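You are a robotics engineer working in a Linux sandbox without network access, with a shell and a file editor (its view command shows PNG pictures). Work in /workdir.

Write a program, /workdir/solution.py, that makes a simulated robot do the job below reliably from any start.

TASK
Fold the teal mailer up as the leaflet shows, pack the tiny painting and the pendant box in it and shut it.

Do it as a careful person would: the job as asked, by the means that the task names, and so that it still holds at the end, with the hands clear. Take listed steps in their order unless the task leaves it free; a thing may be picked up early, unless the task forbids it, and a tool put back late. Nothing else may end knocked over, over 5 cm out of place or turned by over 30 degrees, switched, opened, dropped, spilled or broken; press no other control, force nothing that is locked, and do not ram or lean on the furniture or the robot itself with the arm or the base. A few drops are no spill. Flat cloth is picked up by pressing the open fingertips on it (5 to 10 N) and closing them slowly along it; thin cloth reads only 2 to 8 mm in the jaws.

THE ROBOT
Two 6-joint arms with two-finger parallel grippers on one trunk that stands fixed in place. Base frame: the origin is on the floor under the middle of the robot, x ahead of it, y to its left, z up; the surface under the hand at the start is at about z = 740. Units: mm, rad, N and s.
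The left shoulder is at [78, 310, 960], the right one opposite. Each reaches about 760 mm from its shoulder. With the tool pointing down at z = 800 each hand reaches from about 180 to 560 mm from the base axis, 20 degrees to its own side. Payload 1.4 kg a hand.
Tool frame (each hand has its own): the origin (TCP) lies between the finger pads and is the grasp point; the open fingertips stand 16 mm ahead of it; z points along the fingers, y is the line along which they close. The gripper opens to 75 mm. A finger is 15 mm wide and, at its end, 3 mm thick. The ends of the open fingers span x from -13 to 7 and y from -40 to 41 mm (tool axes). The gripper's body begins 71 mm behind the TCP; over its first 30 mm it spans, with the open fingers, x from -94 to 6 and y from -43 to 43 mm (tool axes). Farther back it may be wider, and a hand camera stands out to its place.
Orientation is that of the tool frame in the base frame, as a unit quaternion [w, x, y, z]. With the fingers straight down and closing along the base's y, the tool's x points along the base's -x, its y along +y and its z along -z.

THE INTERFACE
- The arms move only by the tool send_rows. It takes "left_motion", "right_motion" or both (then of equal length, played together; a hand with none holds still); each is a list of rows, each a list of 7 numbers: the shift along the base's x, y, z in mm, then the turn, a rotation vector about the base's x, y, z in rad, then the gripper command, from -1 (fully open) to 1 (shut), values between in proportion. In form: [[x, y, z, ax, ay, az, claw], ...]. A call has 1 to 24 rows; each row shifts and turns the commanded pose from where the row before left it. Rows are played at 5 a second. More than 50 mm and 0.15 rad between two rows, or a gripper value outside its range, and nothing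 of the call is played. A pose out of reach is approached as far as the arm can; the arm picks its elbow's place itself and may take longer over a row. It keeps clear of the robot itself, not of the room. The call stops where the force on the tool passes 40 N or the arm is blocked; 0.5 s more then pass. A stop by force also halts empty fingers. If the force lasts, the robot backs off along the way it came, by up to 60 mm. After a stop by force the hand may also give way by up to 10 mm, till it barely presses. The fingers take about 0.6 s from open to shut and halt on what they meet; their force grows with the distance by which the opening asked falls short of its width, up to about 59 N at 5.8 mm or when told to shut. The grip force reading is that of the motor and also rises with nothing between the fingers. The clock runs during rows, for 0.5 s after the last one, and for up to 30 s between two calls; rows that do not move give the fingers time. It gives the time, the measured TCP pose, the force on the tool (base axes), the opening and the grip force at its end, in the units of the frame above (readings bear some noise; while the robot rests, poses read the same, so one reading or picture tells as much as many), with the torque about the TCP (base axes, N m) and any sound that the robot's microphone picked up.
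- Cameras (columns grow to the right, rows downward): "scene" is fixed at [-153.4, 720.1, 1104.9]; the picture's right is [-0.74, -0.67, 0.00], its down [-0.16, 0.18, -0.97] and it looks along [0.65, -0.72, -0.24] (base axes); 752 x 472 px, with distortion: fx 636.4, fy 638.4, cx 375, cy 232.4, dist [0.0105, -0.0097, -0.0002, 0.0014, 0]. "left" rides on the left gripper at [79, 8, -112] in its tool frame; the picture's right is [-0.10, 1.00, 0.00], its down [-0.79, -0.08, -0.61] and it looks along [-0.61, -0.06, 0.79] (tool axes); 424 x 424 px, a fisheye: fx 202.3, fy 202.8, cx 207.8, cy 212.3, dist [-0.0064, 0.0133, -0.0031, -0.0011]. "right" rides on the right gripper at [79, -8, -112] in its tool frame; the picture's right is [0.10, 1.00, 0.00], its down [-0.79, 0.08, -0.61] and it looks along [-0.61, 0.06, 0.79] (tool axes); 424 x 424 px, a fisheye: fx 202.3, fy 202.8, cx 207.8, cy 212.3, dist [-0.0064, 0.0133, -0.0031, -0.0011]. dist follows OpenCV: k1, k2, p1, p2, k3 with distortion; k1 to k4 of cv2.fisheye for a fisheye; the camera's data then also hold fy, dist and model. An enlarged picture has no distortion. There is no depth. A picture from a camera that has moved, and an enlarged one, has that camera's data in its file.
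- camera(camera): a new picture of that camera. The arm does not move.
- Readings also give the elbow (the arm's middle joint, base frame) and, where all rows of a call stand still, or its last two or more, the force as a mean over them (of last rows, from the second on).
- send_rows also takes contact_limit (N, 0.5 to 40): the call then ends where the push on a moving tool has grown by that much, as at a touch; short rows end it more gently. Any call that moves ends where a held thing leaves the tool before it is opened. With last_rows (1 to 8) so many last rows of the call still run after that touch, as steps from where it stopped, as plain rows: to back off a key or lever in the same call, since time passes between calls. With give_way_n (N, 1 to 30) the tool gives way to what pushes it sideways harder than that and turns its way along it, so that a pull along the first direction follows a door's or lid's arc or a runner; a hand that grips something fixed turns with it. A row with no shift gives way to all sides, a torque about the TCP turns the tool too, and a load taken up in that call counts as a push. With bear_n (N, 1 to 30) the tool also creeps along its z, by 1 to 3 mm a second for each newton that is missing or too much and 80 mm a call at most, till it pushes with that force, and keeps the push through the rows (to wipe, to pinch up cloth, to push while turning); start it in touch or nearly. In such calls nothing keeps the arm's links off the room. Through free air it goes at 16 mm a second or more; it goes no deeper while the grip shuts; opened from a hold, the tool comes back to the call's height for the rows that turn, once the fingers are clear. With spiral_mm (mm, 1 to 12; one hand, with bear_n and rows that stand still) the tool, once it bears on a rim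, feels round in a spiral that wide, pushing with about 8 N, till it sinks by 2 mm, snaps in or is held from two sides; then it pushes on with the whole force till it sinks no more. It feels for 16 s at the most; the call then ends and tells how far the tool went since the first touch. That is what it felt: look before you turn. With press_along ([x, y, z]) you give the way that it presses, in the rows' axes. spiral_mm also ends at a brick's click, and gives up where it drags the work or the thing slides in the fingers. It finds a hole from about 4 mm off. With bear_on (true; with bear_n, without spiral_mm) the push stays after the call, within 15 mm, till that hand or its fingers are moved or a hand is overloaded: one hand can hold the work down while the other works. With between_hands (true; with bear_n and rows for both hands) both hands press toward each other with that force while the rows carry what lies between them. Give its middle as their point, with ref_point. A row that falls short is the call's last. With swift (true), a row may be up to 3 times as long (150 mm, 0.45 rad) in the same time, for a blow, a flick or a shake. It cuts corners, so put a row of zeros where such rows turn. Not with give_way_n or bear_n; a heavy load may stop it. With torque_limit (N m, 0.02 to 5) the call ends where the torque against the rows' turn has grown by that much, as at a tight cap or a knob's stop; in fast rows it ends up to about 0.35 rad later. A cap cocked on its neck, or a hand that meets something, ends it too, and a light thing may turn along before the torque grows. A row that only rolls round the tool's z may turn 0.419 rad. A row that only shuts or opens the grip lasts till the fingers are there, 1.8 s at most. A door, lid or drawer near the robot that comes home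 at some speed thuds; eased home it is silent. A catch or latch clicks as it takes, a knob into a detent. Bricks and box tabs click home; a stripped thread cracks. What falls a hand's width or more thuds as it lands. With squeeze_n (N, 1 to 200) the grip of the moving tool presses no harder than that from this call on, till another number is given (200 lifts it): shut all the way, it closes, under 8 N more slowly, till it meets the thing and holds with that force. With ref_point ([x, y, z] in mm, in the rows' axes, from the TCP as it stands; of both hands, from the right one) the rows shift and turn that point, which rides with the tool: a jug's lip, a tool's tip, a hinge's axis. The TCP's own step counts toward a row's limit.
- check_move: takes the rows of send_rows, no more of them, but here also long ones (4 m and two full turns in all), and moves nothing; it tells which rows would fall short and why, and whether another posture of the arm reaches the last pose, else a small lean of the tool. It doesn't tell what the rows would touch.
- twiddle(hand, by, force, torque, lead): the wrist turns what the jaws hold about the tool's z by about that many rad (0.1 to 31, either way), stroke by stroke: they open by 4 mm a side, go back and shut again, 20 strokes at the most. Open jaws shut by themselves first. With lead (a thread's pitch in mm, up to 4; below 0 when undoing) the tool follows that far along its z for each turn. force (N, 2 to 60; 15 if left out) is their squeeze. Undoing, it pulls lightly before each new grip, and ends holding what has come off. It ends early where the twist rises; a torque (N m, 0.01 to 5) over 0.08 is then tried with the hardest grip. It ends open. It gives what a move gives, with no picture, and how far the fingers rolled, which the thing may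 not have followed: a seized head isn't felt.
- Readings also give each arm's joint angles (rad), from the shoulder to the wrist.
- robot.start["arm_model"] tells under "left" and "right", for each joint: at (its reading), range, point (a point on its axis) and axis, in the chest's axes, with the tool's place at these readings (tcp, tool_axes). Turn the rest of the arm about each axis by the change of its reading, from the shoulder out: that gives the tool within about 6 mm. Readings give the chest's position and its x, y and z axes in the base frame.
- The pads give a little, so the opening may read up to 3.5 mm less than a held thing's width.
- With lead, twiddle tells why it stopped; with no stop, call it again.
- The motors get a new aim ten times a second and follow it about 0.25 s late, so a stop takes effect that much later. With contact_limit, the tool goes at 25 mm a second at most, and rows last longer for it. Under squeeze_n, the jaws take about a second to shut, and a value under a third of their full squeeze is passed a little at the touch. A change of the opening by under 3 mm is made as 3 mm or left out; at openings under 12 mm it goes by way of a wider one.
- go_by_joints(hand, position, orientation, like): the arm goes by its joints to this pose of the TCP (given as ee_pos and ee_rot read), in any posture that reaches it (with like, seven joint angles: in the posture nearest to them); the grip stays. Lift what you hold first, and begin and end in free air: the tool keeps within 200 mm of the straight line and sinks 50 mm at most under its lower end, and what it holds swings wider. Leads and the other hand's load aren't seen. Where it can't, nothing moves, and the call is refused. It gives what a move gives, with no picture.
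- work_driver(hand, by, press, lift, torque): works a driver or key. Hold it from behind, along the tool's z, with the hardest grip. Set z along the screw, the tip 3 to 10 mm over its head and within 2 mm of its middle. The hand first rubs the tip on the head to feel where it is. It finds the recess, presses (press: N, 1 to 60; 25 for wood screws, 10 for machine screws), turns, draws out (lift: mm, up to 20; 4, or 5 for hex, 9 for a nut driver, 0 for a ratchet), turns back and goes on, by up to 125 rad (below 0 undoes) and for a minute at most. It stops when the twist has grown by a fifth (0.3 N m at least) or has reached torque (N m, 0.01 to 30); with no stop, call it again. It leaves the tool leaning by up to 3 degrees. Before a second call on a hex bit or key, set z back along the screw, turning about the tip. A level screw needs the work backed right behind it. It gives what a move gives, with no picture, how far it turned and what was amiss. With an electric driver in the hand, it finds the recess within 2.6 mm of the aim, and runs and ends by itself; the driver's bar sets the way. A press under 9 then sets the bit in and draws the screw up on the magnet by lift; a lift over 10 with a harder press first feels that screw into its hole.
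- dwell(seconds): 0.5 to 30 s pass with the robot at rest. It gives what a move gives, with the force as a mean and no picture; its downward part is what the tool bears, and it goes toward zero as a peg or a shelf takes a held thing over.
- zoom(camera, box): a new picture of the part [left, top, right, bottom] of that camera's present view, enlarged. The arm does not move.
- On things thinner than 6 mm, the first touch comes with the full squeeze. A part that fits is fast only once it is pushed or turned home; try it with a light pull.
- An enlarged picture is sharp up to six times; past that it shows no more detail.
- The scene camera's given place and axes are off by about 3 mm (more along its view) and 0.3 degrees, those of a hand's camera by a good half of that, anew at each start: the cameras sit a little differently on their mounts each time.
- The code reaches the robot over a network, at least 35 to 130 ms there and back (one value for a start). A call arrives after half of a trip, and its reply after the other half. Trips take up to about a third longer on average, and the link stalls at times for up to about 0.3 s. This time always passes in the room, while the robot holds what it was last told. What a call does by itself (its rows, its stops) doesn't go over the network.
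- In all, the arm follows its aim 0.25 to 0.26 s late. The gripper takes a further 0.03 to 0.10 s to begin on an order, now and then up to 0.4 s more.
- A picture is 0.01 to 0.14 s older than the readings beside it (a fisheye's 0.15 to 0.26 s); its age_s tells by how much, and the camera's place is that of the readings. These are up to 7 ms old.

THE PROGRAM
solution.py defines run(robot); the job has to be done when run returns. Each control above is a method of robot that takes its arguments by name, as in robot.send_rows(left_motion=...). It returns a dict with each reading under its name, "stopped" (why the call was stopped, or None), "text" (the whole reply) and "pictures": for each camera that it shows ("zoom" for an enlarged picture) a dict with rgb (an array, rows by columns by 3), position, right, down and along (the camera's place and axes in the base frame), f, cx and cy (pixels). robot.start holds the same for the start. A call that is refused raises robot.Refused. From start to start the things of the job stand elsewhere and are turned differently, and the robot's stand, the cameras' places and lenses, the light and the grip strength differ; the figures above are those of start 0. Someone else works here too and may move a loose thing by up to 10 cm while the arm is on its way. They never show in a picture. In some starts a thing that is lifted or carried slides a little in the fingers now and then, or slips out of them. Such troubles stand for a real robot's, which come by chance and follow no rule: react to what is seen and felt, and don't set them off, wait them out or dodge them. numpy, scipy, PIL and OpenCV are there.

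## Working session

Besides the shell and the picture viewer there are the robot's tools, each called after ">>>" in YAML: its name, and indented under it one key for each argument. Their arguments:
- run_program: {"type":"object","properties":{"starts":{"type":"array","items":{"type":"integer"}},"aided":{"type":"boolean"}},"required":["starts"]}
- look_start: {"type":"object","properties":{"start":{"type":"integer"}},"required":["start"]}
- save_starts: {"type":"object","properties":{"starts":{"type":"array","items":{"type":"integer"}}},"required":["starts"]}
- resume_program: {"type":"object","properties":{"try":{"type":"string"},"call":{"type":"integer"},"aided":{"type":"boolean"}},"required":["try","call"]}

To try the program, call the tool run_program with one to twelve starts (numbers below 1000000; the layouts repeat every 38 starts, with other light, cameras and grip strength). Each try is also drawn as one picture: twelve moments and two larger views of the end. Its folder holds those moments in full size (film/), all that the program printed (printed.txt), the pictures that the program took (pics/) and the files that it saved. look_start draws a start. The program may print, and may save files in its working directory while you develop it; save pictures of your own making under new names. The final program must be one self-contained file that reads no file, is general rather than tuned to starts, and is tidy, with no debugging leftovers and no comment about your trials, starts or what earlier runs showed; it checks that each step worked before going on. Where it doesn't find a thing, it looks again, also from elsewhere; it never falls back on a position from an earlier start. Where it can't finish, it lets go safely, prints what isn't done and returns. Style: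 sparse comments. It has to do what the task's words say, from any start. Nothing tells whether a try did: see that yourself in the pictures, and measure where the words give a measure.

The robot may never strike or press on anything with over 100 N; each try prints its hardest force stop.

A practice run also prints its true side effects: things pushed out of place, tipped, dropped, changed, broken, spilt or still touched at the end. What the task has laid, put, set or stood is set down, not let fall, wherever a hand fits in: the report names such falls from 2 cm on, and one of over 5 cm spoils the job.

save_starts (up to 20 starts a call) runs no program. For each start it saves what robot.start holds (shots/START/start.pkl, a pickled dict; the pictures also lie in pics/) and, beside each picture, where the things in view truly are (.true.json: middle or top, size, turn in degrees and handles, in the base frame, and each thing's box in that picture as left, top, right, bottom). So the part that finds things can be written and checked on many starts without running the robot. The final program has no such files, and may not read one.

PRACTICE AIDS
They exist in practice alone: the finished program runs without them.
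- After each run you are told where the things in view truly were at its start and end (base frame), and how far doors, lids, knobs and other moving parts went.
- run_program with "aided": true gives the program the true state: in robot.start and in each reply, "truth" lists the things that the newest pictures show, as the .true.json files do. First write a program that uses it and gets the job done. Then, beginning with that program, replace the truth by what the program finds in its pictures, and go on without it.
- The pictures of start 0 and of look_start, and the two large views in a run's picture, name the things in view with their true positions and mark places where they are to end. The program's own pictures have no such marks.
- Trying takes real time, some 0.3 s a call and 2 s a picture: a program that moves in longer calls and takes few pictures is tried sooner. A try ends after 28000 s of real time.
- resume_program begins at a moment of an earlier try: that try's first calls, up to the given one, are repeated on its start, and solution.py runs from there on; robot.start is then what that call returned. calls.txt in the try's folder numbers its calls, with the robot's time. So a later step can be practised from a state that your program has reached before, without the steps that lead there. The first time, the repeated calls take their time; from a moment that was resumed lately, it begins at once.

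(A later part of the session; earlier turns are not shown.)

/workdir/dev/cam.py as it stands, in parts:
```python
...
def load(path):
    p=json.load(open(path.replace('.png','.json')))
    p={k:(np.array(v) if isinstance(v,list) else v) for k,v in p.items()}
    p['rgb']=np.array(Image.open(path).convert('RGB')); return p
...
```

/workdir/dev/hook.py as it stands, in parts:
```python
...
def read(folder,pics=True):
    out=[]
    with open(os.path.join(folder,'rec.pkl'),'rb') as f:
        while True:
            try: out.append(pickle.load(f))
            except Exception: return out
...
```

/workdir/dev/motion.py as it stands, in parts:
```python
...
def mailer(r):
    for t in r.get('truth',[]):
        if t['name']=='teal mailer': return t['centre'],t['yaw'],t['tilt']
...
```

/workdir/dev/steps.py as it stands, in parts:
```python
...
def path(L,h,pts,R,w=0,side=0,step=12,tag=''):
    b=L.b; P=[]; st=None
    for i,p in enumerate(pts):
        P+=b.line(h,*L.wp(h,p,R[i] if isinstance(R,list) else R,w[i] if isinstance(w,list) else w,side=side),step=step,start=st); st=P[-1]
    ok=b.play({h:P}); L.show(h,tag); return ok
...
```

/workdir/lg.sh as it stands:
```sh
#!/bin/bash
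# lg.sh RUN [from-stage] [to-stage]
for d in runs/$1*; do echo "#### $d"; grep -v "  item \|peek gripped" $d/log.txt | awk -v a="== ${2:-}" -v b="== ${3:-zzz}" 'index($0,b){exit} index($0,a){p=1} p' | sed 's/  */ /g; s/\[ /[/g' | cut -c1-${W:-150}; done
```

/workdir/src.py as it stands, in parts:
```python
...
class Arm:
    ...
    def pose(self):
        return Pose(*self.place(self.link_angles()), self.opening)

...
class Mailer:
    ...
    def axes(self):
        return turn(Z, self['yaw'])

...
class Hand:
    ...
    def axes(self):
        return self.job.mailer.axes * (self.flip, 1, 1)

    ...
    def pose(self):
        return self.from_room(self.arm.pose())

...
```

View /tmp/m.png

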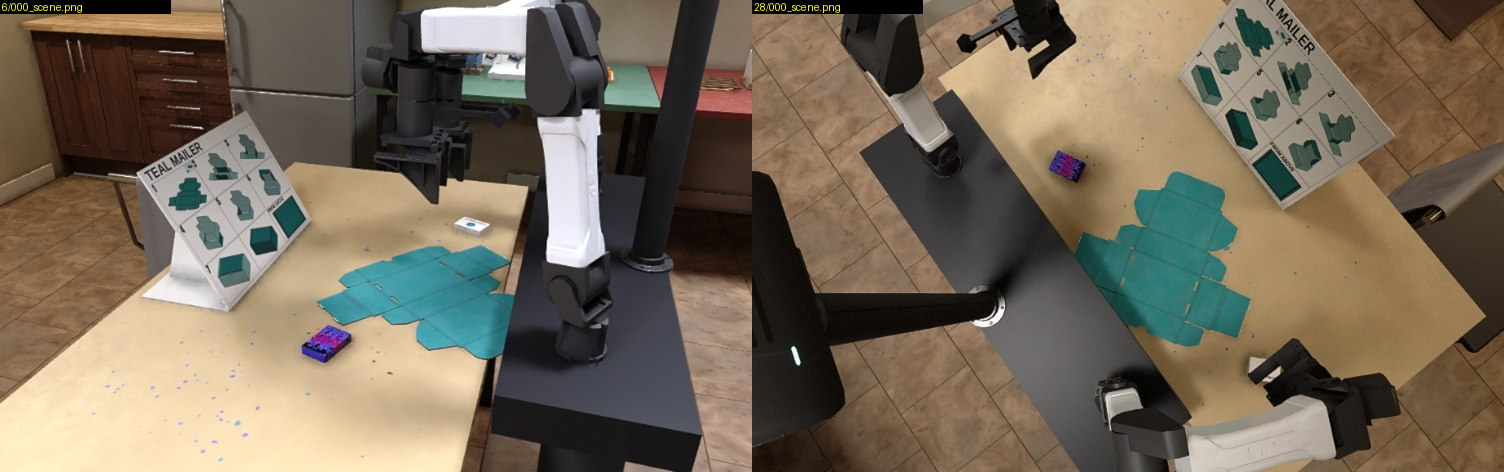

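>>> run_program:
  starts: [43,42,44,66]
  aided: true

```text
start 43: the program ran to its end; ended at 764 s after 515 calls; force stops 0; side effects: none; picture: runs/069_start43/film.png
truly, at the start (base frame, mm): teal mailer middle [424.0, -20.0, 741.0], turned -95.0 degrees; tiny painting middle [520.0, 313.0, 748.0], turned -130.0 degrees; teal mailer inside top [428.0, -20.0, 743.0], turned -95.0 degrees; pendant box middle [666.0, -204.0, 749.0], turned -121.0 degrees; teal mailer right inner wall middle [408.0, -202.0, 741.0], turned to 0.0 degrees (shut 90.0, open 0.0); teal mailer right wall top middle [411.0, -170.0, 741.0], turned to 0.0 degrees (shut 90.0, open 0.0); teal mailer left inner wall middle [440.0, 163.0, 741.0], turned to 0.0 degrees (shut 90.0, open 0.0); teal mailer right outer wall middle [414.0, -137.0, 741.0], turned to -0.0 degrees (shut 90.0, open 0.0); teal mailer right front ear middle [333.0, -121.0, 741.0], turned to -0.0 degrees (shut 90.0, open 0.0)
truly, at the end (base frame, mm): teal mailer middle [407.0, 47.0, 741.0], turned -74.0 degrees; tiny painting middle [400.0, 74.0, 751.0], turned -164.0 degrees; teal mailer inside top [410.0, 48.0, 743.0], turned -74.0 degrees; pendant box middle [411.0, -40.0, 765.0], turned -177.0 degrees; teal mailer left lid wing middle [463.0, 165.0, 849.0], turned to -0.0 degrees (shut 90.0, open 0.0); teal mailer left inner wall middle [358.0, 224.0, 742.0], turned to 0.5 degrees (shut 90.0, open 0.0); teal mailer left wall top middle [366.0, 192.0, 742.0], turned to 0.6 degrees (shut 90.0, open 0.0); teal mailer left back ear middle [421.0, 142.0, 775.0], turned to 84.0 degrees (shut 90.0, open 0.0); teal mailer left outer wall middle [375.0, 161.0, 742.0], turned to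 0.0 degrees (shut 90.0, open 0.0); teal mailer left front ear middle [339.0, 120.0, 777.0], turned to 81.6 degrees (shut 90.0, open 0.0); teal mailer tuck flap middle [512.0, 76.0, 923.0], turned to -0.9 degrees (shut 90.0, open 0.0); teal mailer right inner wall middle [454.0, -123.0, 762.0], turned to 1.2 degrees (shut 90.0, open 0.0); teal mailer lid middle [489.0, 70.0, 848.0], turned to -1.4 degrees (shut 90.0, open 0.0); teal mailer right front ear middle [373.0, -75.0, 767.0], turned to 3.7 degrees (shut 90.0, open 0.0); teal mailer right wall top middle [447.0, -98.0, 743.0], turned to 33.8 degrees (shut 90.0, open 0.0); teal mailer back wall middle [466.0, 64.0, 770.0], turned to 74.2 degrees (shut 90.0, open 0.0)
truly, parts that move: teal mailer right inner wall turns from 90 (shut) to 0 (open) degrees: 0 at the start, -0.4 to 13.9 on the way, 1.2 at the end; teal mailer right wall top turns from 90 (shut) to 0 (open) degrees: 0 at the start, 0 to 34.2 on the way, 33.8 at the end; teal mailer left inner wall turns from 90 (shut) to 0 (open) degrees: 0 at the start, 0 to 0.6 on the way, 0.5 at the end; teal mailer right outer wall turns from 90 (shut) to 0 (open) degrees: -0 at the start, -0.1 to 2.8 on the way, 0 at the end; teal mailer right front ear turns from 90 (shut) to 0 (open) degrees: -0 at the start, -6.8 to 30.7 on the way, 3.7 at the end; teal mailer left wall top turns from 90 (shut) to 0 (open) degrees: 0 at the start, 0 to 0.8 on the way, 0.6 at the end; teal mailer left front ear turns from 90 (shut) to 0 (open) degrees: -0 at the start, -6.8 to 143.4 on the way, 81.6 at the end; teal mailer right back ear turns from 90 (shut) to 0 (open) degrees: 0 at the start, -8.4 to 135.6 on the way, 68.8 at the end

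start 42: the program ran to its end; ended at 675 s after 441 calls; force stops 0; side effects: none; picture: runs/069_start42/film.png
truly, at the start (base frame, mm): teal mailer middle [418.0, -22.0, 741.0], turned 141.0 degrees; tiny painting middle [344.0, 207.0, 748.0], turned 21.0 degrees; teal mailer inside top [415.0, -25.0, 743.0], turned 141.0 degrees; pendant box middle [411.0, -436.0, 749.0], turned -134.0 degrees; teal mailer right wall top middle [301.0, 74.0, 741.0], turned to 0.0 degrees (shut 90.0, open 0.0); teal mailer right outer wall middle [327.0, 53.0, 741.0], turned to -0.0 degrees (shut 90.0, open 0.0); teal mailer right inner wall middle [276.0, 94.0, 741.0], turned to 0.0 degrees (shut 90.0, open 0.0); teal mailer right front ear middle [386.0, 110.0, 741.0], turned to -0.0 degrees (shut 90.0, open 0.0); teal mailer right back ear middle [282.0, -17.0, 741.0], turned to 0.0 degrees (shut 90.0, open 0.0); teal mailer front wall middle [471.0, 42.0, 741.0], turned to 0.0 degrees (shut 90.0, open 0.0); teal mailer lid middle [313.0, -150.0, 741.0], turned to -0.0 degrees (shut 90.0, open 0.0); teal mailer back wall middle [365.0, -87.0, 741.0], turned to -0.0 degrees (shut 90.0, open 0.0); teal mailer tuck flap middle [264.0, -210.0, 741.0], turned to -0.0 degrees (shut 90.0, open 0.0); teal mailer right lid wing middle [237.0, -88.0, 741.0], turned to 0.0 degrees (shut 90.0, open 0.0); teal mailer left lid wing middle [389.0, -213.0, 741.0], turned to 0.0 degrees (shut 90.0, open 0.0); teal mailer left back ear middle [450.0, -154.0, 741.0], turned to 0.0 degrees (shut 90.0, open 0.0)
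truly, at the end (base frame, mm): teal mailer middle [443.0, -14.0, 741.0], turned -48.0 degrees; tiny painting middle [444.0, 7.0, 751.0], turned 42.0 degrees; pendant box middle [480.0, -28.0, 752.0], turned -139.0 degrees; teal mailer left lid wing middle [415.0, 92.0, 853.0], turned to 15.1 degrees (shut 90.0, open 0.0); teal mailer left wall top middle [359.0, 79.0, 790.0], turned to 50.3 degrees (shut 90.0, open 0.0); teal mailer left inner wall middle [378.0, 58.0, 801.0], turned to 63.5 degrees (shut 90.0, open 0.0); teal mailer left outer wall middle [371.0, 65.0, 764.0], turned to 49.8 degrees (shut 90.0, open 0.0); teal mailer left back ear middle [408.0, 72.0, 771.0], turned to 84.0 degrees (shut 90.0, open 0.0); teal mailer left front ear middle [361.0, 29.0, 771.0], turned to 83.7 degrees (shut 90.0, open 0.0); teal mailer lid middle [485.0, 24.0, 853.0], turned to 2.9 degrees (shut 90.0, open 0.0); teal mailer tuck flap middle [486.0, 24.0, 931.0], turned to -1.2 degrees (shut 90.0, open 0.0); teal mailer back wall middle [484.0, 23.0, 771.0], turned to 87.3 degrees (shut 90.0, open 0.0); teal mailer front wall middle [402.0, -52.0, 771.0], turned to 85.9 degrees (shut 90.0, open 0.0); teal mailer right front ear middle [477.0, -99.0, 771.0], turned to 89.5 degrees (shut 90.0, open 0.0); teal mailer right wall top middle [501.0, -77.0, 801.0], turned to 76.4 degrees (shut 90.0, open 0.0); teal mailer right inner wall middle [498.0, -74.0, 773.0], turned to 102.7 degrees (shut 90.0, open 0.0)
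truly, parts that move: teal mailer right wall top turns from 90 (shut) to 0 (open) degrees: 0 at the start, 0 to 94.7 on the way, 76.4 at the end; teal mailer right outer wall turns from 90 (shut) to 0 (open) degrees: -0 at the start, -0 to 90.4 on the way, 89.6 at the end; teal mailer right inner wall turns from 90 (shut) to 0 (open) degrees: 0 at the start, 0 to 112.5 on the way, 102.7 at the end; teal mailer right front ear turns from 90 (shut) to 0 (open) degrees: -0 at the start, -5.6 to 142.6 on the way, 89.5 at the end; teal mailer right back ear turns from 90 (shut) to 0 (open) degrees: 0 at the start, -6.4 to 131.1 on the way, 89.6 at the end; teal mailer front wall turns from 90 (shut) to 0 (open) degrees: 0 at the start, 0 to 137.5 on the way, 85.9 at the end; teal mailer lid turns from 90 (shut) to 0 (open) degrees: -0 at the start, -24.9 to 37.7 on the way, 2.9 at the end; teal mailer back wall turns from 90 (shut) to 0 (open) degrees: -0 at the start, -0 to 137.9 on the way, 87.3 at the end

start 44: the program ran to its end; ended at 508 s after 325 calls; force stops 0; side effects: none; picture: runs/069_start44/film.png
truly, at the start (base frame, mm): teal mailer middle [363.0, -11.0, 741.0], turned 51.0 degrees; tiny painting middle [465.0, 251.0, 748.0], turned -107.0 degrees; teal mailer inside top [360.0, -8.0, 743.0], turned 51.0 degrees; pendant box middle [300.0, -279.0, 749.0], turned -21.0 degrees; teal mailer lid middle [236.0, 94.0, 741.0], turned to -0.0 degrees (shut 90.0, open 0.0); teal mailer back wall middle [299.0, 42.0, 741.0], turned to -0.0 degrees (shut 90.0, open 0.0); teal mailer left lid wing middle [173.0, 18.0, 741.0], turned to 0.0 degrees (shut 90.0, open 0.0); teal mailer right lid wing middle [298.0, 171.0, 741.0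], turned to 0.0 degrees (shut 90.0, open 0.0); teal mailer tuck flap middle [175.0, 144.0, 741.0], turned to -0.0 degrees (shut 90.0, open 0.0); teal mailer left back ear middle [231.0, -43.0, 741.0], turned to 0.0 degrees (shut 90.0, open 0.0); teal mailer right back ear middle [369.0, 125.0, 741.0], turned to 0.0 degrees (shut 90.0, open 0.0); teal mailer left wall top middle [268.0, -127.0, 741.0], turned to 0.0 degrees (shut 90.0, open 0.0); teal mailer left outer wall middle [289.0, -102.0, 741.0], turned to -0.0 degrees (shut 90.0, open 0.0); teal mailer left inner wall middle [247.0, -152.0, 741.0], turned to 0.0 degrees (shut 90.0, open 0.0); teal mailer left front ear middle [358.0, -147.0, 741.0], turned to -0.0 degrees (shut 90.0, open 0.0); teal mailer right outer wall middle [438.0, 80.0, 741.0], turned to -0.0 degrees (shut 90.0, open 0.0)
truly, at the end (base frame, mm): teal mailer middle [396.0, 7.0, 741.0], turned -89.0 degrees; tiny painting middle [511.0, 404.0, 748.0], turned -180.0 degrees; pendant box middle [512.0, -397.0, 749.0], turned 0.0 degrees; teal mailer right front ear middle [360.0, -81.0, 775.0], turned to 84.0 degrees (shut 90.0, open 0.0); teal mailer left front ear middle [334.0, 114.0, 769.0], turned to 3.9 degrees (shut 90.0, open 0.0); teal mailer left outer wall middle [393.0, 125.0, 742.0], turned to 0.2 degrees (shut 90.0, open 0.0); teal mailer right outer wall middle [399.0, -111.0, 742.0], turned to 0.7 degrees (shut 90.0, open 0.0); teal mailer right back ear middle [435.0, -81.0, 773.0], turned to 78.5 degrees (shut 90.0, open 0.0); teal mailer left wall top middle [393.0, 158.0, 744.0], turned to 35.0 degrees (shut 90.0, open 0.0); teal mailer left back ear middle [430.0, 99.0, 773.0], turned to 76.1 degrees (shut 90.0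, open 0.0); teal mailer front wall middle [334.0, 6.0, 770.0], turned to 74.2 degrees (shut 90.0, open 0.0); teal mailer right wall top middle [400.0, -143.0, 742.0], turned to 0.8 degrees (shut 90.0, open 0.0); teal mailer left inner wall middle [392.0, 184.0, 762.0], turned to -0.7 degrees (shut 90.0, open 0.0); teal mailer back wall middle [455.0, 9.0, 771.0], turned to 80.2 degrees (shut 90.0, open 0.0); teal mailer right inner wall middle [401.0, -176.0, 744.0], turned to 0.6 degrees (shut 90.0, open 0.0); teal mailer right lid wing middle [475.0, -89.0, 851.0], turned to 0.0 degrees (shut 90.0, open 0.0)
truly, parts that move: teal mailer lid turns from 90 (shut) to 0 (open) degrees: -0 at the start, -25.1 to 39.4 on the way, -2.8 at the end; teal mailer back wall turns from 90 (shut) to 0 (open) degrees: -0 at the start, -0 to 138.3 on the way, 80.2 at the end; teal mailer left lid wing turns from 90 (shut) to 0 (open) degrees: 0 at the start, 0 to 0 on the way, 0 at the end; teal mailer right lid wing turns from 90 (shut) to 0 (open) degrees: 0 at the start, 0 to 0 on the way, 0 at the end; teal mailer tuck flap turns from 90 (shut) to 0 (open) degrees: -0 at the start, -2.5 to 6.7 on the way, -0.3 at the end; teal mailer left back ear turns from 90 (shut) to 0 (open) degrees: 0 at the start, -7.2 to 128.7 on the way, 76.1 at the end; teal mailer right back ear turns from 90 (shut) to 0 (open) degrees: 0 at the start, -7.2 to 132.7 on the way, 78.5 at the end; teal mailer left wall top turns from 90 (shut) to 0 (open) degrees: 0 at the start, 0 to 35.1 on the way, 35 at the end

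start 66: the program ran to its end; ended at 745 s after 495 calls; force stops 0; side effects: none; picture: runs/069_start66/film.png
truly, at the start (base frame, mm): teal mailer middle [279.0, -185.0, 741.0], turned -59.0 degrees; tiny painting middle [272.0, 170.0, 748.0], turned 117.0 degrees; teal mailer inside top [282.0, -183.0, 743.0], turned -59.0 degrees; pendant box middle [352.0, -479.0, 749.0], turned -45.0 degrees; teal mailer left back ear middle [292.0, -50.0, 741.0], turned to 0.0 degrees (shut 90.0, open 0.0); teal mailer left wall top middle [200.0, -57.0, 741.0], turned to 0.0 degrees (shut 90.0, open 0.0); teal mailer left outer wall middle [217.0, -85.0, 741.0], turned to -0.0 degrees (shut 90.0, open 0.0); teal mailer left inner wall middle [183.0, -29.0, 741.0], turned to 0.0 degrees (shut 90.0, open 0.0); teal mailer left lid wing middle [369.0, -15.0, 741.0], turned to 0.0 degrees (shut 90.0, open 0.0); teal mailer back wall middle [350.0, -142.0, 741.0], turned to -0.0 degrees (shut 90.0, open 0.0); teal mailer lid middle [420.0, -99.0, 741.0], turned to -0.0 degrees (shut 90.0, open 0.0); teal mailer left front ear middle [152.0, -135.0, 741.0], turned to -0.0 degrees (shut 90.0, open 0.0); teal mailer tuck flap middle [487.0, -58.0, 741.0], turned to -0.0 degrees (shut 90.0, open 0.0); teal mailer front wall middle [208.0, -229.0, 741.0], turned to 0.0 degrees (shut 90.0, open 0.0); teal mailer right back ear middle [406.0, -235.0, 741.0], turned to 0.0 degrees (shut 90.0, open 0.0); teal mailer right lid wing middle [472.0, -183.0, 741.0], turned to 0.0 degrees (shut 90.0, open 0.0)
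truly, at the end (base frame, mm): teal mailer middle [425.0, 14.0, 741.0], turned -85.0 degrees; tiny painting middle [411.0, 46.0, 751.0], turned -176.0 degrees; teal mailer inside top [429.0, 14.0, 743.0], turned -85.0 degrees; pendant box middle [415.0, -23.0, 752.0], turned 4.0 degrees; teal mailer left wall top middle [419.0, 99.0, 800.0], turned to 90.6 degrees (shut 90.0, open 0.0); teal mailer left lid wing middle [415.0, 91.0, 802.0], turned to 88.3 degrees (shut 90.0, open 0.0); teal mailer left outer wall middle [418.0, 102.0, 771.0], turned to 89.5 degrees (shut 90.0, open 0.0); teal mailer right wall top middle [432.0, -71.0, 800.0], turned to 91.4 degrees (shut 90.0, open 0.0); teal mailer right lid wing middle [427.0, -64.0, 802.0], turned to 88.3 degrees (shut 90.0, open 0.0); teal mailer right outer wall middle [432.0, -75.0, 771.0], turned to 89.5 degrees (shut 90.0, open 0.0); teal mailer right inner wall middle [432.0, -68.0, 771.0], turned to 87.9 degrees (shut 90.0, open 0.0); teal mailer tuck flap middle [358.0, 8.0, 834.0], turned to 44.6 degrees (shut 90.0, open 0.0); teal mailer lid middle [430.0, 14.0, 822.0], turned to 64.8 degrees (shut 90.0, open 0.0); teal mailer front wall middle [372.0, 9.0, 771.0], turned to 91.1 degrees (shut 90.0, open 0.0); teal mailer back wall middle [479.0, 18.0, 771.0], turned to 91.3 degrees (shut 90.0, open 0.0)
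truly, parts that move: teal mailer left back ear turns from 90 (shut) to 0 (open) degrees: 0 at the start, -7 to 137.9 on the way, 89.5 at the end; teal mailer left wall top turns from 90 (shut) to 0 (open) degrees: 0 at the start, 0 to 98 on the way, 90.6 at the end; teal mailer left outer wall turns from 90 (shut) to 0 (open) degrees: -0 at the start, -0 to 90.4 on the way, 89.5 at the end; teal mailer left inner wall turns from 90 (shut) to 0 (open) degrees: 0 at the start, 0 to 109.6 on the way, 88.7 at the end; teal mailer left lid wing turns from 90 (shut) to 0 (open) degrees: 0 at the start, -15.4 to 98.9 on the way, 88.3 at the end; teal mailer back wall turns from 90 (shut) to 0 (open) degrees: -0 at the start, -0 to 138.2 on the way, 91.3 at the end; teal mailer lid turns from 90 (shut) to 0 (open) degrees: -0 at the start, -31.7 to 86.6 on the way, 64.8 at the end; teal mailer left front ear turns from 90 (shut) to 0 (open) degrees: -0 at the start, -5 to 148.7 on the way, 89.5 at the end
```

```bash
cd /workdir; ./lg.sh 069 lay_blank lift_lid_end | grep -v "look.*|" | cut -c1-100; ./lg.sh 069_start66 turn_round
```

```text
#### runs/069_start42
72 == lay_blank t=94
81 drag to [395. 65. 180.] [(0.0, -107.0, 7), (-140.0, 60.5, 21)]
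85 tips [-2. 2. -0.] [2. -18. 5.]
97 drag to [395. 65. 180.] [(0.0, -107.0, 0), (77.5, 218.0, 0)]
101 tips [-0. -7. 0.] [-6. 1. -1.]
#### runs/069_start43
72 == lay_blank t=90
81 drag to [425. 65. 180.] [(-140.0, -60.5, 14), (97.0, 117.5, 7)]
86 tips [42. -12. -1.] [3. -12. 3.]
98 drag to [395. 65. 180.] [(0.0, -107.0, 0), (-77.5, 218.0, 14)]
102 tips [6. -4. -0.] [1. -2. -0.]
#### runs/069_start44
72 == lay_blank t=98
81 drag to [395. -65. 0.] [(97.0, 117.5, 7), (-140.0, -60.5, 0)]
85 tips [3. -9. 4.] [3. 13. -0.]
97 drag to [395. -65. 0.] [(-77.5, 218.0, 0), (0.0, -107.0, 0)]
101 tips [5. -0. -0.] [3. -7. 0.]
#### runs/069_start66
72 == lay_blank t=95
81 drag to [395. -65. 360.] [(-97.0, 117.5, 0), (140.0, -60.5, 14)]
85 tips [5. 1. -0.] [-5. 13. 0.]
97 drag to [395. -65. 360.] [(97.0, 117.5, 21), (0.0, -107.0, 0)]
101 tips [-3. 2. 3.] [1. 3. -1.]
#### runs/069_start66
175 == turn_round t=254
184 look [409, -5, -90] t0 front=88 | err -0.3 2.3 0.5 
185 == fold_far_ears t=268
189 peek ear d[-4 2 -1] t0 be+=127 | L[43 -58 29] e[3 -4 -5] w2 R[63 28 20] e[2 -6 -5] w0
195 look [405, -3, -91] t0 be+=76 | err 1.2 0.7 0.6 
199 peek ear d[0 0 1] t0 fe+=142 | L[40 -55 28] e[3 -4 -5] w2 R[61 -25 21] e[0 4 0] w0
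205 look [405, -3, -90] t0 fe+=85 | err 1.0 1.5 -0.1 fe+-8
206 == clasp_far_ears t=317
210 peek clasp d[0 0 0] t0 be+=85 | L[41 -54 28] e[3 -4 -5] w2 R[86 16 29] e[1 -1 1] w3
212 peek wiped d[0 0 0] t0 back=90 front=89 be+=89 fe+=89 | L[41 -54 28] e[3 -4 -5] w2 R[83 11 15] e[-2 -4 3] w3
219 look [405, -3, -90] t0 | err 1.3 1.9 0.1 
220 TEXT the left forearm leant on something, up to 5 N
225 look [405, -3, -91] t0 | err 0.9 3.0 0.9 
226 == fold_near_ears t=339
229 peek lid back d[1 0 -1] t0 lid=-32 | L[56 94 126] e[-4 -6 -3] w0 R[83 11 14] e[1 -2 -1] w2
235 look [406, -4, -92] t0 lid=-8 | err 1.1 3.7 0.6 
239 peek ear d[-4 -1 3] t0 be-=137 be+=91 fe+=92 | L[61 21 14] e[1 -8 -6] w0 R[82 11 15] e[1 -3 -1] w2
245 look [403, -5, -90] t0 be-=82 | err 0.5 3.3 0.5 be-+9
249 peek ear d[2 0 -2] t0 fe-=148 be+=90 fe+=89 | L[60 -23 22] e[0 6 1] w0 R[82 11 15] e[2 -3 -1] w2
255 look [405, -5, -91] t0 fe-=88 | err 0.3 3.8 -0.3 fe--10
256 == close_first_side t=405
260 peek lifted d[-1 -3 0] t7 | L[240 -17 13] e[0 -2 -1] w0 R[86 11 29] e[3 -3 -5] w2
263 peek side 20 d[-2 2 1] t0 t-=8 o-=17 i-=8 | L[189 -15 29] e[3 0 -3] w0 R[80 10 16] e[0 -3 0] w2
265 peek side 92 d[-4 1 2] t0 be-=89 t-=21 o-=82 i-=6 be+=91 fe+=92 | L[90 -18 100] e[0 -3 -3] w0 R[80 11 15] e[0 -3 0] w2
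267 peek rolled d[-4 1 2] t0 t-=83 o-=86 i-=12 | L[73 -10 54] e[-4 0 2] w66 R[80 11 15] e[0 -3 0] w2
272 peek floor d[-4 1 2] t0 t-=98 o-=89 i-=51 | L[72 -10 8] e[-4 0 1] w41 R[78 11 16] e[-1 -3 0] w2
273 TEXT stopped in row 1 (left hand): the held thing left the tool; the commanded pose is now the measured one
276 peek pinched d[-3 -1 2] t0 t-=71 i-=110 | L[85 -7 8] e[0 3 2] w9 R[81 11 15] e[1 -2 -1] w2
283 look [402, -6, -89] t0 t-=76 i-=103 | err 2.1 1.5 -0.4 be--7
286 TEXT heard: click, click
293 look [402, -6, -89] t0 t-=91 i-=89 | err 1.7 3.1 -0.2 t--6
294 == change_sides t=448
301 look [402, -4, -89] t0 fe+=85 | err 0.5 0.7 -0.1 fe++10
309 look [402, -6, -89] t0 | err 0.9 -0.9 -0.2 
310 == close_second_side t=469
314 peek lifted d[0 7 0] t10 | L[96 -10 23] e[4 -2 -2] w9 R[238 -17 12] e[-2 -2 -2] w0
317 peek side 20 d[-1 3 0] t1 t+=8 o+=12 i+=8 | L[88 -12 21] e[1 -4 -4] w9 R[188 -15 28] e[2 0 -4] w0
319 peek side 92 d[-2 3 0] t0 be+=88 o+=82 i+=6 fe+=89 | L[88 -12 21] e[1 -4 -4] w9 R[92 -15 103] e[2 0 -1] w0
321 peek rolled d[-2 3 0] t0 t+=79 o+=88 i+=12 | L[88 -13 21] e[1 -5 -4] w9 R[72 -9 55] e[-5 1 3] w66
326 peek floor d[-2 3 0] t0 back=87 t+=98 i+=52 | L[88 -12 22] e[1 -4 -3] w9 R[66 -7 10] e[-10 3 3] w40
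329 peek pinched d[-2 5 0] t0 t+=70 o+=90 i+=110 | L[90 -13 21] e[3 -5 -4] w9 R[79 -6 8] e[-6 4 2] w9
336 look [400, -1, -89] t0 t+=77 i+=102 | err 2.0 1.7 0.4 be+-8 fe+-5
339 TEXT heard: click, click
346 look [400, -1, -89] t0 t+=88 i+=91 | err 1.9 -1.2 0.4 t+-9
350 == pack t=521
363 look [400, -1, -89] t0 | err 1.7 0.3 0.4 
366 peek over d[0 0 0] t0 back=89 | L[29 -4 81] e[-2 -2 -2] w51 R[300 -23 202] e[1 2 2] w0
369 peek set d[0 0 0] t0 | L[31 6 6] e[0 -1 -3] w58 R[300 -23 202] e[1 2 2] w0
375 look [400, 0, -89] t0 | err 1.5 1.4 0.2 
387 look [400, 0, -89] t0 | err 1.9 1.1 0.1 
390 peek over d[0 0 0] t0 | L[222 -48 157] e[2 -2 -3] w0 R[29 -4 82] e[-2 -1 -1] w47
393 peek set d[-2 -3 1] t0 | L[222 -49 156] e[2 -2 -4] w0 R[32 7 7] e[1 -1 -2] w56
399 look [398, -3, -88] t0 | err 2.7 0.5 0.5 
400 == crease_wings t=586
405 peek pinched d[0 3 -1] t0 lid=-0 | L[102 57 114] e[1 3 -5] w2 R[103 54 112] e[2 0 -7] w2
407 peek wings d[-1 2 2] t0 w-=16 w+=104 | L[103 43 113] e[3 -2 -5] w3 R[64 28 112] e[-7 -3 -6] w3
410 peek wings d[-3 -10 4] t0 w-=98 w+=51 | L[67 25 113] e[-4 -5 -6] w3 R[102 35 111] e[8 -2 -7] w3
413 peek wings d[-5 0 2] t0 w-=57 w+=59 | L[92 30 113] e[2 -3 -5] w3 R[90 26 110] e[1 -8 -9] w3
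415 == crease_tuck t=623
422 peek tuck held d[2 0 1] t3 back=91 lid=11 tuck=0 | L[35 22 181] e[0 1 -3] w3 R[91 17 109] e[1 -2 -2] w3
424 peek tuck d[-1 -3 4] t5 lid=-10 tuck=94 w+=62 | L[36 71 166] e[1 2 5] w3 R[90 52 117] e[1 -5 -5] w4
427 peek tuck d[-5 -2 4] t2 lid=11 tuck=59 | L[34 9 170] e[-1 0 0] w3 R[91 17 107] e[1 -5 -6] w3
440 look [398, -4, -86] t0 w-=55 lid=3 tuck=55 t+=92 i+=88 | err 1.9 2.2 0.5 w--9
441 == lower_lid t=670
445 peek forks d[0 0 0] t0 w-=61 lid=16 tuck=80 | L[82 9 131] e[-1 -2 -2] w75 R[83 9 130] e[1 -2 -3] w75
447 peek forks d[4 -3 0] t0 w-=92 tuck=78 w+=96 | L[54 7 130] e[0 -4 -2] w75 R[55 8 129] e[1 -3 -4] w75
449 peek forks d[10 -3 1] t0 w-=96 lid=45 tuck=69 w+=98 | L[55 -30 106] e[-4 -5 0] w56 R[57 -30 104] e[-2 -6 -2] w54
454 look [415, -5, -85] t0 w-=88 tuck=71 w+=88 | err 2.2 2.3 -0.1 w-+4 w+-36
455 == tuck_in t=687
463 look [415, -6, -84] t0 tuck=63 | err 2.2 1.3 -0.1 
469 look [415, -6, -84] t0 | err 2.7 1.5 -0.0 
471 peek tucking d[0 0 0] t0 lid=51 tuck=75 | L[12 -26 108] e[4 -6 -1] w54 R[87 -15 55] e[4 -5 -9] w12
473 peek tucking d[0 0 0] t0 lid=60 tuck=85 | L[13 -23 95] e[5 -13 -1] w52 R[87 -14 56] e[4 -4 -8] w12
475 peek tucking d[0 0 0] t0 lid=75 | L[13 -28 77] e[5 -11 -9] w49 R[86 -14 56] e[3 -4 -8] w12
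477 peek tucking d[2 1 -1] t0 lid=83 tuck=67 | L[16 -36 66] e[8 -12 -12] w43 R[86 -14 56] e[3 -4 -8] w12
484 look [417, -1, -85] t0 lid=55 tuck=55 | err 2.3 1.1 -0.2 
485 == press_shut t=718
493 look [427, 10, -85] t0 lid=65 tuck=45 front=91 | err 3.3 1.3 -0.3 
494 == stand_back t=741
END 495 t=745
```

```bash
cd /workdir && for s in 42 43 44; do ./lg.sh 069_start$s turn_round pack; done
```

```text
#### runs/069_start42
175 == turn_round t=254
184 look [406, -1, -91] t0 front=89 | err 0.5 -4.1 0.9 
185 == fold_far_ears t=268
189 peek ear d[-6 1 1] t0 back=72 be-=140 | R[41 -58 24] e[6 -7 -9] w2 L[62 27 22] e[1 -7 -3] w0
195 look [400, 0, -90] t0 be-=84 | err 1.0 0.1 0.7 be--13
199 peek ear d[0 0 0] t0 fe-=140 | R[41 -52 24] e[6 -7 -10] w2 L[62 -25 21] e[1 4 1] w0
205 look [400, 0, -90] t0 fe-=84 | err 0.9 -0.8 0.2 fe--10
206 == clasp_far_ears t=318
210 peek clasp d[0 0 0] t0 be-=88 fe-=88 | R[41 -52 24] e[6 -6 -10] w2 L[85 16 30] e[0 -1 2] w2
212 peek wiped d[2 -1 0] t0 back=85 be-=90 fe-=90 | R[41 -51 24] e[6 -6 -10] w2 L[85 11 17] e[0 -4 5] w3
219 look [402, -1, -90] t0 | err -0.2 -1.4 0.2 be-+21
225 look [401, -1, -90] t0 | err -0.4 0.9 0.1 
226 == fold_near_ears t=342
229 peek lid back d[1 0 0] t0 lid=-25 | R[58 95 125] e[-2 -5 -4] w0 L[86 8 17] e[0 -3 -1] w2
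235 look [402, -1, -89] t0 lid=-4 | err 0.4 -0.2 0.1 
239 peek ear d[-4 3 -2] t0 be+=131 | R[62 24 17] e[2 -6 -5] w0 L[87 8 17] e[1 -3 0] w2
245 look [399, 2, -91] t0 be+=77 | err -0.2 -1.2 0.9 be++10
249 peek ear d[1 1 1] t0 fe+=143 | R[61 -24 22] e[0 5 1] w0 L[85 7 17] e[2 -4 -1] w2
255 look [399, 3, -90] t0 fe+=85 | err 0.4 -0.3 0.5 fe++73
256 == close_first_side t=409
260 peek lifted d[1 1 -1] t7 | R[239 -17 14] e[-1 -2 0] w0 L[88 11 34] e[3 -2 -2] w2
263 peek side 20 d[-2 0 -1] t0 t+=8 o+=15 i+=8 | R[188 -17 27] e[2 -2 -4] w0 L[83 8 17] e[1 -5 0] w2
265 peek side 92 d[-3 1 -2] t0 t+=6 o+=86 i+=5 fe+=89 be+=89 fe-=92 | R[91 -19 101] e[2 -4 -3] w0 L[84 8 17] e[2 -5 -1] w2
267 peek rolled d[-3 1 -2] t0 t+=82 i+=12 | R[72 -11 55] e[-5 -1 3] w66 L[83 8 17] e[2 -5 -1] w2
272 peek floor d[-3 1 -2] t0 t+=95 o+=89 i+=54 be-=92 | R[70 -10 8] e[-6 0 1] w42 L[84 8 17] e[2 -5 -1] w2
275 peek pinched d[-2 2 -2] t0 t+=68 o+=90 i+=112 | R[84 -8 7] e[-1 2 1] w9 L[85 8 17] e[3 -5 -1] w2
282 look [397, 4, -92] t0 t+=70 i+=109 | err 1.5 -0.3 1.2 t+-20 fe+-5 be+-11
292 look [397, 4, -92] t0 | err 0.8 -1.2 0.9 t++22 o++4 i+-18
293 == change_sides t=451
300 look [397, 2, -92] t0 fe-=84 | err 0.0 1.6 1.0 fe--22
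308 look [398, 3, -92] t0 t+=76 i+=105 back=84 | err 0.1 0.9 0.9 t+-6
309 == close_second_side t=472
313 peek lifted d[0 -7 0] t11 | R[96 -9 24] e[5 0 -1] w9 L[239 -17 14] e[-1 -2 0] w0
316 peek side 20 d[-1 -3 0] t1 t-=8 o-=14 i-=7 | R[87 -11 24] e[1 -2 -1] w9 L[186 -16 30] e[1 -1 -2] w0
318 peek side 92 d[-1 -3 0] t0 be-=89 t-=6 o-=85 i-=5 fe-=89 | R[87 -10 24] e[1 -1 -1] w9 L[91 -17 101] e[2 -2 -2] w0
320 peek rolled d[-1 -3 0] t0 t-=80 i-=12 | R[88 -11 23] e[2 -2 -2] w9 L[72 -10 56] e[-5 0 4] w66
325 peek floor d[0 -3 0] t0 t-=95 o-=89 i-=54 | R[88 -11 24] e[2 -2 -1] w9 L[68 -9 9] e[-8 1 2] w41
328 peek pinched d[0 -4 -1] t0 back=85 t-=71 o-=90 i-=109 | R[89 -11 24] e[3 -2 -1] w9 L[81 -7 9] e[-4 3 3] w9
335 look [398, -1, -93] t0 | err 1.5 -1.4 0.9 be--9 t-+15 i--6 fe--6
345 look [398, -1, -93] t0 | err 0.7 0.2 0.9 t-+6 i--19
#### runs/069_start43
196 == turn_round t=272
205 look [407, -2, -90] t1 front=89 | err 0.6 0.7 -0.1 
206 == fold_far_ears t=286
210 peek ear d[-9 0 1] t1 be-=140 front=91 back=72 | R[39 -62 24] e[6 -10 -9] w2 L[64 26 19] e[3 -9 -7] w0
216 look [398, -2, -89] t0 be-=84 | err 3.0 0.5 -0.1 be-+7
220 peek ear d[1 0 -1] t0 fe-=142 | R[39 -52 24] e[7 -9 -9] w2 L[61 -23 21] e[0 6 1] w0
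226 look [399, -2, -89] t0 fe-=85 | err 0.7 0.4 -0.6 fe-+26
227 == clasp_far_ears t=336
231 peek clasp d[0 0 0] t0 fe-=88 be-=88 | R[39 -53 24] e[7 -9 -10] w2 L[86 16 27] e[1 -1 -1] w3
233 peek wiped d[0 0 -1] t0 fe-=92 be-=92 back=82 | R[39 -53 24] e[7 -9 -10] w2 L[84 12 16] e[-1 -3 4] w3
240 look [399, -2, -90] t0 | err 1.1 -0.6 0.1 be-+19
246 look [399, -2, -90] t0 | err 1.4 -0.4 -0.1 
247 == fold_near_ears t=359
250 peek lid back d[4 -2 3] t0 fe-=89 be-=89 lid=-15 | R[59 95 124] e[-1 -5 -4] w0 L[84 10 17] e[0 -2 -1] w2
256 look [403, -4, -87] t0 lid=-3 | err 1.1 -1.0 0.1 
260 peek ear d[-6 2 -3] t0 fe-=92 be+=136 be-=91 | R[62 24 21] e[1 -8 -3] w0 L[86 10 17] e[0 -3 0] w2
266 look [398, -1, -90] t0 be+=80 | err 1.2 -1.9 0.3 
270 peek ear d[16 17 7] t0 fe+=31 | R[71 -34 15] e[10 -5 -5] w0 L[99 14 17] e[16 1 0] w2
276 look [410, 7, -83] t0 fe+=15 fe-=89 | err 0.2 -0.9 -0.6 fe++63
277 == close_first_side t=424
281 peek lifted d[-7 -8 -4] t7 be-=89 | R[238 -16 13] e[-2 -1 -1] w0 L[80 10 32] e[2 0 -4] w2
284 peek side 20 d[-7 -10 -5] t1 i+=14 t+=28 o+=3 | R[186 -19 29] e[0 -4 -2] w0 L[74 9 18] e[-1 -1 0] w2
286 peek side 92 d[-11 -8 -7] t0 o+=0 fe-=92 be-=92 | R[87 -16 103] e[-2 -1 -1] w0 L[75 9 17] e[0 -1 0] w2
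288 peek rolled d[-11 -8 -7] t0 t+=34 | R[79 -21 45] e[2 -11 -7] w66 L[75 9 16] e[1 -1 -1] w2
293 peek floor d[-11 -8 -7] t0 i+=-0 be+=84 | R[77 -18 8] e[1 -8 1] w42 L[75 9 17] e[0 -1 -1] w2
296 peek pinched d[-9 -8 -6] t0 be+=102 | R[82 -12 8] e[-3 -2 2] w3 L[74 9 17] e[0 -1 0] w2
303 look [401, -1, -89] t0 be+=80 | err 1.8 -1.3 0.5 o++98
313 look [401, -1, -89] t0 fe+=4 | err 0.9 -1.5 -0.4 fe++11
314 == change_sides t=467
321 look [401, -1, -89] t0 fe-=85 front=82 | err -1.1 0.4 -0.2 i++92 t++57 fe-+26
329 look [401, -1, -89] t0 front=78 back=81 | err 0.0 1.4 -0.1 
330 == close_second_side t=489
334 peek lifted d[0 0 0] t0 | R[93 -9 25] e[3 -1 -1] w0 L[238 -17 13] e[-2 -2 -1] w0
337 peek side 20 d[0 -1 0] t0 be-=84 front=75 | R[95 -29 8] e[10 -21 -17] w0 L[187 -14 32] e[1 1 0] w0
339 peek side 92 d[0 -1 0] t0 | R[97 -30 8] e[12 -22 -17] w0 L[87 -15 106] e[-3 0 3] w0
341 peek rolled d[0 -1 0] t0 | R[97 -30 8] e[12 -22 -17] w0 L[82 -20 44] e[6 -10 -8] w66
346 peek floor d[0 -1 0] t0 | R[97 -30 8] e[12 -22 -17] w0 L[78 -16 7] e[2 -6 1] w42
349 peek pinched d[0 -7 -1] t0 fe-=90 | R[97 -30 8] e[12 -22 -17] w0 L[79 -11 7] e[-6 -1 1] w2
356 look [401, -8, -90] t0 fe-=85 | err 3.1 1.8 -0.8 t-+127 o-+116 be--4
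366 look [389, -11, -84] t0 fe-=83 front=77 back=78 | err 0.9 2.8 0.1 t-+207
#### runs/069_start44
175 == turn_round t=261
184 look [408, 1, -90] t0 front=88 | err -1.1 0.6 0.6 
185 == fold_far_ears t=276
189 peek ear d[-5 3 0] t0 be+=131 front=90 | L[42 -60 25] e[8 -7 -8] w2 R[62 29 22] e[1 -7 -5] w0
195 look [403, 4, -90] t0 be+=78 | err 0.3 -0.8 -0.1 
199 peek ear d[1 0 0] t0 fe+=141 | L[39 -55 25] e[8 -6 -8] w2 R[61 -24 21] e[1 5 0] w0
205 look [404, 4, -90] t0 fe+=84 | err -0.4 -0.3 0.2 fe+-5
206 == clasp_far_ears t=326
210 peek clasp d[0 0 0] t0 be+=90 fe+=89 | L[39 -56 25] e[8 -7 -9] w2 R[85 16 29] e[0 -1 1] w3
212 peek wiped d[0 0 0] t0 back=85 | L[39 -55 25] e[8 -6 -9] w2 R[85 12 15] e[0 -3 3] w3
219 look [404, 4, -90] t0 | err -0.4 -1.3 0.4 fe++4
225 look [404, 4, -90] t0 lid=17 | err -1.0 1.4 0.4 
226 == fold_near_ears t=350
229 peek lid back d[0 0 0] t0 lid=-25 | L[59 94 124] e[-1 -6 -5] w0 R[84 11 16] e[0 -1 0] w2
235 look [405, 4, -91] t0 lid=-3 | err -0.0 1.3 0.5 
239 peek ear d[-4 -2 2] t0 be-=129 be+=92 fe+=92 | L[64 23 18] e[3 -8 -5] w0 R[85 11 16] e[0 -2 0] w2
245 look [401, 2, -89] t0 be-=76 | err 0.7 0.6 0.1 be-+20
249 peek ear d[7 -13 -3] t0 fe-=72 | L[76 -35 8] e[15 -6 -13] w0 R[95 14 15] e[12 0 -1] w2
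255 look [407, -8, -92] t0 fe-=40 | err 0.3 1.1 0.4 fe-+38
256 == close_first_side t=418
260 peek lifted d[-5 6 2] t7 | L[239 -19 14] e[-1 -4 0] w0 R[79 11 33] e[3 -1 -3] w2
263 peek side 20 d[-5 11 2] t1 t-=22 o-=4 i-=14 | L[189 -19 25] e[3 -4 -6] w0 R[72 10 16] e[-1 -2 0] w2
265 peek side 92 d[-6 11 4] t0 o-=0 | L[88 -19 103] e[-2 -4 -1] w0 R[72 10 15] e[0 -2 -1] w2
267 peek rolled d[-6 11 4] t0 t-=35 | L[79 -21 45] e[2 -11 -7] w66 R[72 11 16] e[0 -1 0] w2
272 peek floor d[-6 11 4] t0 i-=-1 fe-=28 | L[76 -14 8] e[0 -4 2] w42 R[72 10 15] e[0 -2 0] w2
275 peek pinched d[-6 11 3] t0 fe-=31 | L[77 -11 7] e[-8 -1 1] w0 R[72 11 16] e[-1 -1 0] w2
282 look [401, 3, -88] t0 | err 0.3 1.3 -0.3 fe-+9
292 look [401, 3, -88] t0 fe-=4 | err 0.3 1.8 -0.3 o-+36 fe-+28
293 == change_sides t=463
300 look [401, 4, -89] t0 back=80 front=82 fe+=84 | err -0.8 0.4 0.3 t-+55 i-+90 fe+-8
308 look [401, 4, -89] t0 front=79 | err -1.8 -0.8 0.5 
309 == close_second_side t=485
313 peek lifted d[0 0 0] t0 | L[94 -11 22] e[4 -3 -4] w0 R[238 -16 15] e[-2 -1 1] w0
316 peek side 20 d[0 0 0] t0 be+=78 front=74 | L[94 -30 9] e[9 -22 -16] w0 R[185 -15 31] e[-1 0 -1] w0
318 peek side 92 d[-1 0 0] t0 | L[97 -32 8] e[12 -24 -17] w0 R[87 -16 105] e[-3 -1 1] w0
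320 peek rolled d[-1 0 0] t0 | L[97 -31 8] e[12 -23 -17] w0 R[80 -19 45] e[3 -9 -7] w66
324 TEXT right hand out of reach, approached as far as the arm can: row 2 (row 2: the arm would meet the other arm; short by 5.0 mm and 0.017 rad)
TROUBLE the arms are in each other's way [' File "/workdir/src.py", line 330, in move', ' ~~~~~~~~~^^^^^^^^^^^^^^^^^^^^^^^^^^^^^^^^^^^^^^^^^^^^^^^^^^^
325 peek trouble d[-1 0 0] t0 | L[96 -32 7] e[0 0 0] w0 R[74 -14 17] e[0 0 0] w43
```

```bash
cd /workdir && cat dev/hook.py | head -60; cat > tr.py <<'E'
"""tr.py RUNDIR from to : hand poses in the mailer's frame, call by call"""
import sys,glob,pickle; sys.path[:0]=['/workdir/dev','/workdir']
import hook,drive,src as S,numpy as np
np.set_printoptions(precision=1,suppress=True)
d=glob.glob('runs/'+sys.argv[1]+'*')[0]; a,b=int(sys.argv[2]),int(sys.argv[3]); rec=hook.read(d)
st=sorted((int(f.split('_')[-1][:-4]),f) for f in glob.glob(d+'/state_*.pkl')); f=([x for x in st if x[0]<=a] or st[:1])[-1][1]
job,D,*_=pickle.load(open(f,'rb'))
for e in rec:
    n,r=e[0],e[3]
    for t in r.get('truth') or []:
        if t['name']=='teal mailer': job.mailer=job.mailer.but({'x':t['centre'][0]+D['off'][0],'y':t['centre'][1]+D['off'][1],'yaw':t['yaw']})
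    if a<=n<=b and e[1]=='send_rows':
        o=[]
        for h in(job.main,job.other):
            h.arm.read(r); h.arm.way=np.zeros(6); p=h.pose(); o.append('%s%s w%.0f F%s'%(h.arm.name[0].upper(),p.p,p.width,np.rint(np.array(r[h.arm.name+'_wrist_force'])@h.axes()).astype(int)))
        print(n,*o,r.get('heard',''))
E
python3 tr.py 069_start42 272 290; python3 tr.py 069_start66 272 290; python3 tr.py 069_start42 335 342
```

```text
"""dev wrapper: records calls, logs, saves and restores the job at stage borders"""
import sys, os, glob, pickle, time, traceback, json, inspect, shutil
import numpy as np
from PIL import Image
np.set_printoptions(precision=1,suppress=True,linewidth=200)
LOG=None
def log(*a):
    global LOG
    if LOG is None: LOG=open('log.txt','w')
    print(*a,file=LOG,flush=True)
def strip(r):
    r=dict(r); r['pictures']={k:{a:b for a,b in p.items() if a!='rgb'} for k,p in (r.get('pictures') or {}).items()}; r.pop('text',None); return r
def read(folder,pics=True):
    out=[]
    with open(os.path.join(folder,'rec.pkl'),'rb') as f:
        while True:
            try: out.append(pickle.load(f))
            except Exception: return out
def files(folder,rec):
    """call number -> picture file"""
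    F=sorted((f for f in glob.glob(folder+'/pics/*.png') if not os.path.basename(f).startswith('000')),key=lambda f:int(os.path.basename(f).split('_')[0]))
    N=[e[0] for e in rec if e[1] in('camera','zoom')]
    return dict(zip(N[::-1],F[::-1])) if len(F)>len(N) else dict(zip(N,F))
def with_rgb(folder,n,r,F):
    r=dict(r,text=''); r['pictures']={k:dict(p,rgb=np.array(Image.open(F.get(n) or '%s/pics/000_%s.png'%(folder,k)).convert('RGB'))) for k,p in r['pictures'].items()}; return r
class End(BaseException): pass
class Rec:
    def __init__(s,robot,n=0):
        s._r=robot; s.n=n; s._f=open('rec.pkl','wb'); s.start=robot.start; s.Refused=robot.Refused; s.last=s.start; s.reading=s.start; s.truth={}; s._dump((n,'start',{},s.start))
    def _dump(s,e):
        pickle.dump((*e[:3],strip(e[3])),s._f); s._f.flush()
        for t in e[3].get('truth') or []: s.truth[t['name']]=dict(t,n=s.n)
    def __getattr__(s,name):
        if name.startswith('_'): raise AttributeError(name)
        def call(**kw):
            s.n+=1; r=getattr(s._r,name)(**kw); s._dump((s.n,name,kw,r)); s.last=r
            if 'time' in r: s.reading=r
            for l in r.get('text','').splitlines():
                if l.strip() and not l.startswith(('stops so far','time','left_','right_','chest','left joints','right joints','taken')) and name not in('zoom','camera'): log(s.n,'TEXT',l[:150])
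            return r
        return call
class Replay:
    """offline robot that gives the recorded replies in their order"""
    Refused=RuntimeError
    def __init__(s,folder):
        s._d=folder; s._rec=read(folder); s._F=files(folder,s._rec); s.n=0; s.truth={}; s.start=s.reading=s._take(0)
    def _take(s,i):
        n,_,_,r=s._rec[i]
        for t in r.get('truth') or []: s.truth[t['name']]=dict(t,n=n)
        return with_rgb(s._d,n,r,s._F)
    def __getattr__(s,name):
        if name.startswith('_'): raise AttributeError(name)
        def call(**kw):
            while True:
                s.n+=1
                if s.n>=len(s._rec): raise End()
                if s._rec[s.n][1]==name: break
            s.last=s._take(s.n); return s.last
        return call
273 R[76.7 -2.9  7. ] w30 F[0 1 2] L[83.2  7.7 16.4] w2 F[ 3 -3  7] 
274 R[86.1 -2.4  7.5] w9 F[0 1 0] L[82.7  6.6 16.3] w2 F[ 3 -3  8] 
276 R[85.3 -2.   8. ] w9 F[ 0  1 -4] L[83.2  7.2 16.8] w2 F[ 3 -3  8] 
277 R[86.  -3.8  8. ] w24 F[-1  3 -2] L[83.2  7.2 16.8] w2 F[ 4 -1  7] 
278 R[ 81.4 -23.3  94.1] w24 F[ 0  1 -2] L[83.2  7.2 16.8] w2 F[ 2 -2  7] 
283 R[ 97.5 -18.6  99.4] w0 F[ 0 -2  1] L[83.2  7.2 16.8] w2 F[ 3 -2  6] 
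284 R[74.4 -9.4 69.6] w0 F[ 1 -1  0] L[83.2  7.2 16.8] w2 F[ 2 -2  6] 
285 R[71.7 -6.8 64.5] w0 F[ 1 -2  9] L[83.2  7.2 16.8] w2 F[1 0 4] 
286 R[72.5 -7.8 61.8] w0 F[ 4 -3 16] L[83.4  6.9 16.1] w2 F[1 0 4] 
287 R[70.3 -6.8 65. ] w0 F[-1 -1 -2] L[82.9  7.6 16.6] w2 F[ 2 -3 10] 
288 R[ 90.1 -16.6 103.9] w0 F[-2  1 -1] L[82.9  7.6 16.6] w2 F[ 2 -2  7] 
273 L[79.5 -1.6  8. ] w30 F[ 0 -1  0] R[80.  11.  14.9] w2 F[0 0 1] 
274 L[77.1 -2.   7.7] w30 F[1 0 1] R[80.4 10.6 14.6] w2 F[2 0 6] 
275 L[86.1 -0.3  8.2] w9 F[-2  0  2] R[79.9 10.8 14.7] w2 F[ 3 -3  9] 
277 L[86.3 -0.6  7.9] w9 F[0 0 0] R[79.9 10.8 14.7] w2 F[ 1 -3  9] 
278 L[87.7 -3.   7.5] w24 F[ 0  0 -1] R[79.9 10.8 14.7] w2 F[ 2 -2  9] 
279 L[ 82.  -20.9  92.4] w24 F[ 0  0 -1] R[79.9 10.8 14.7] w2 F[ 3 -1  9] 
284 L[ 97.1 -17.3  99.4] w0 F[ 1 -2  0] R[79.9 10.8 14.7] w2 F[ 1 -2  9] 
285 L[73.8 -8.5 69.2] w0 F[ 1 -2  1] R[79.9 10.8 14.7] w2 F[ 2 -2  8] 
286 L[71.4 -8.7 61.7] w0 F[1 0 9] R[79.9 10.8 14.7] w2 F[3 0 7] click, click
287 L[71.9 -9.9 58.9] w0 F[ 1 -1 15] R[79.9 10.8 14.7] w2 F[ 2 -1  6] 
288 L[71.2 -7.5 63.3] w0 F[0 1 0] R[79.9 10.8 14.7] w2 F[ 2 -4 11] 
289 L[ 89.6 -18.3 100.5] w0 F[-1  2  0] R[79.9 10.8 14.7] w2 F[ 2 -2 10] 
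336 R[ 84.6 -10.1  23.1] w9 F[ 2 -2  8] L[ 95.4 -20.1 100.9] w0 F[-1 -2  0] 
337 R[ 84.6 -10.1  23.1] w9 F[ 2 -1  7] L[72.7 -9.4 68.4] w0 F[ 0 -1  2] 
338 R[ 84.6 -10.1  23.1] w9 F[1 0 6] L[71.  -6.8 63.3] w0 F[ 2 -2  9] 
339 R[ 84.6 -10.1  23.1] w9 F[ 2 -2  5] L[71.4 -6.8 62.4] w0 F[ 2 -1 14] 
340 R[ 84.9 -10.4  23. ] w9 F[ 1 -3 10] L[69.9 -6.3 65.8] w0 F[-1  1 -1] 
341 R[84.3 -9.8 23.5] w9 F[ 2 -1 10] L[ 89.5 -15.8 102.8] w0 F[-1  1  0] 
```

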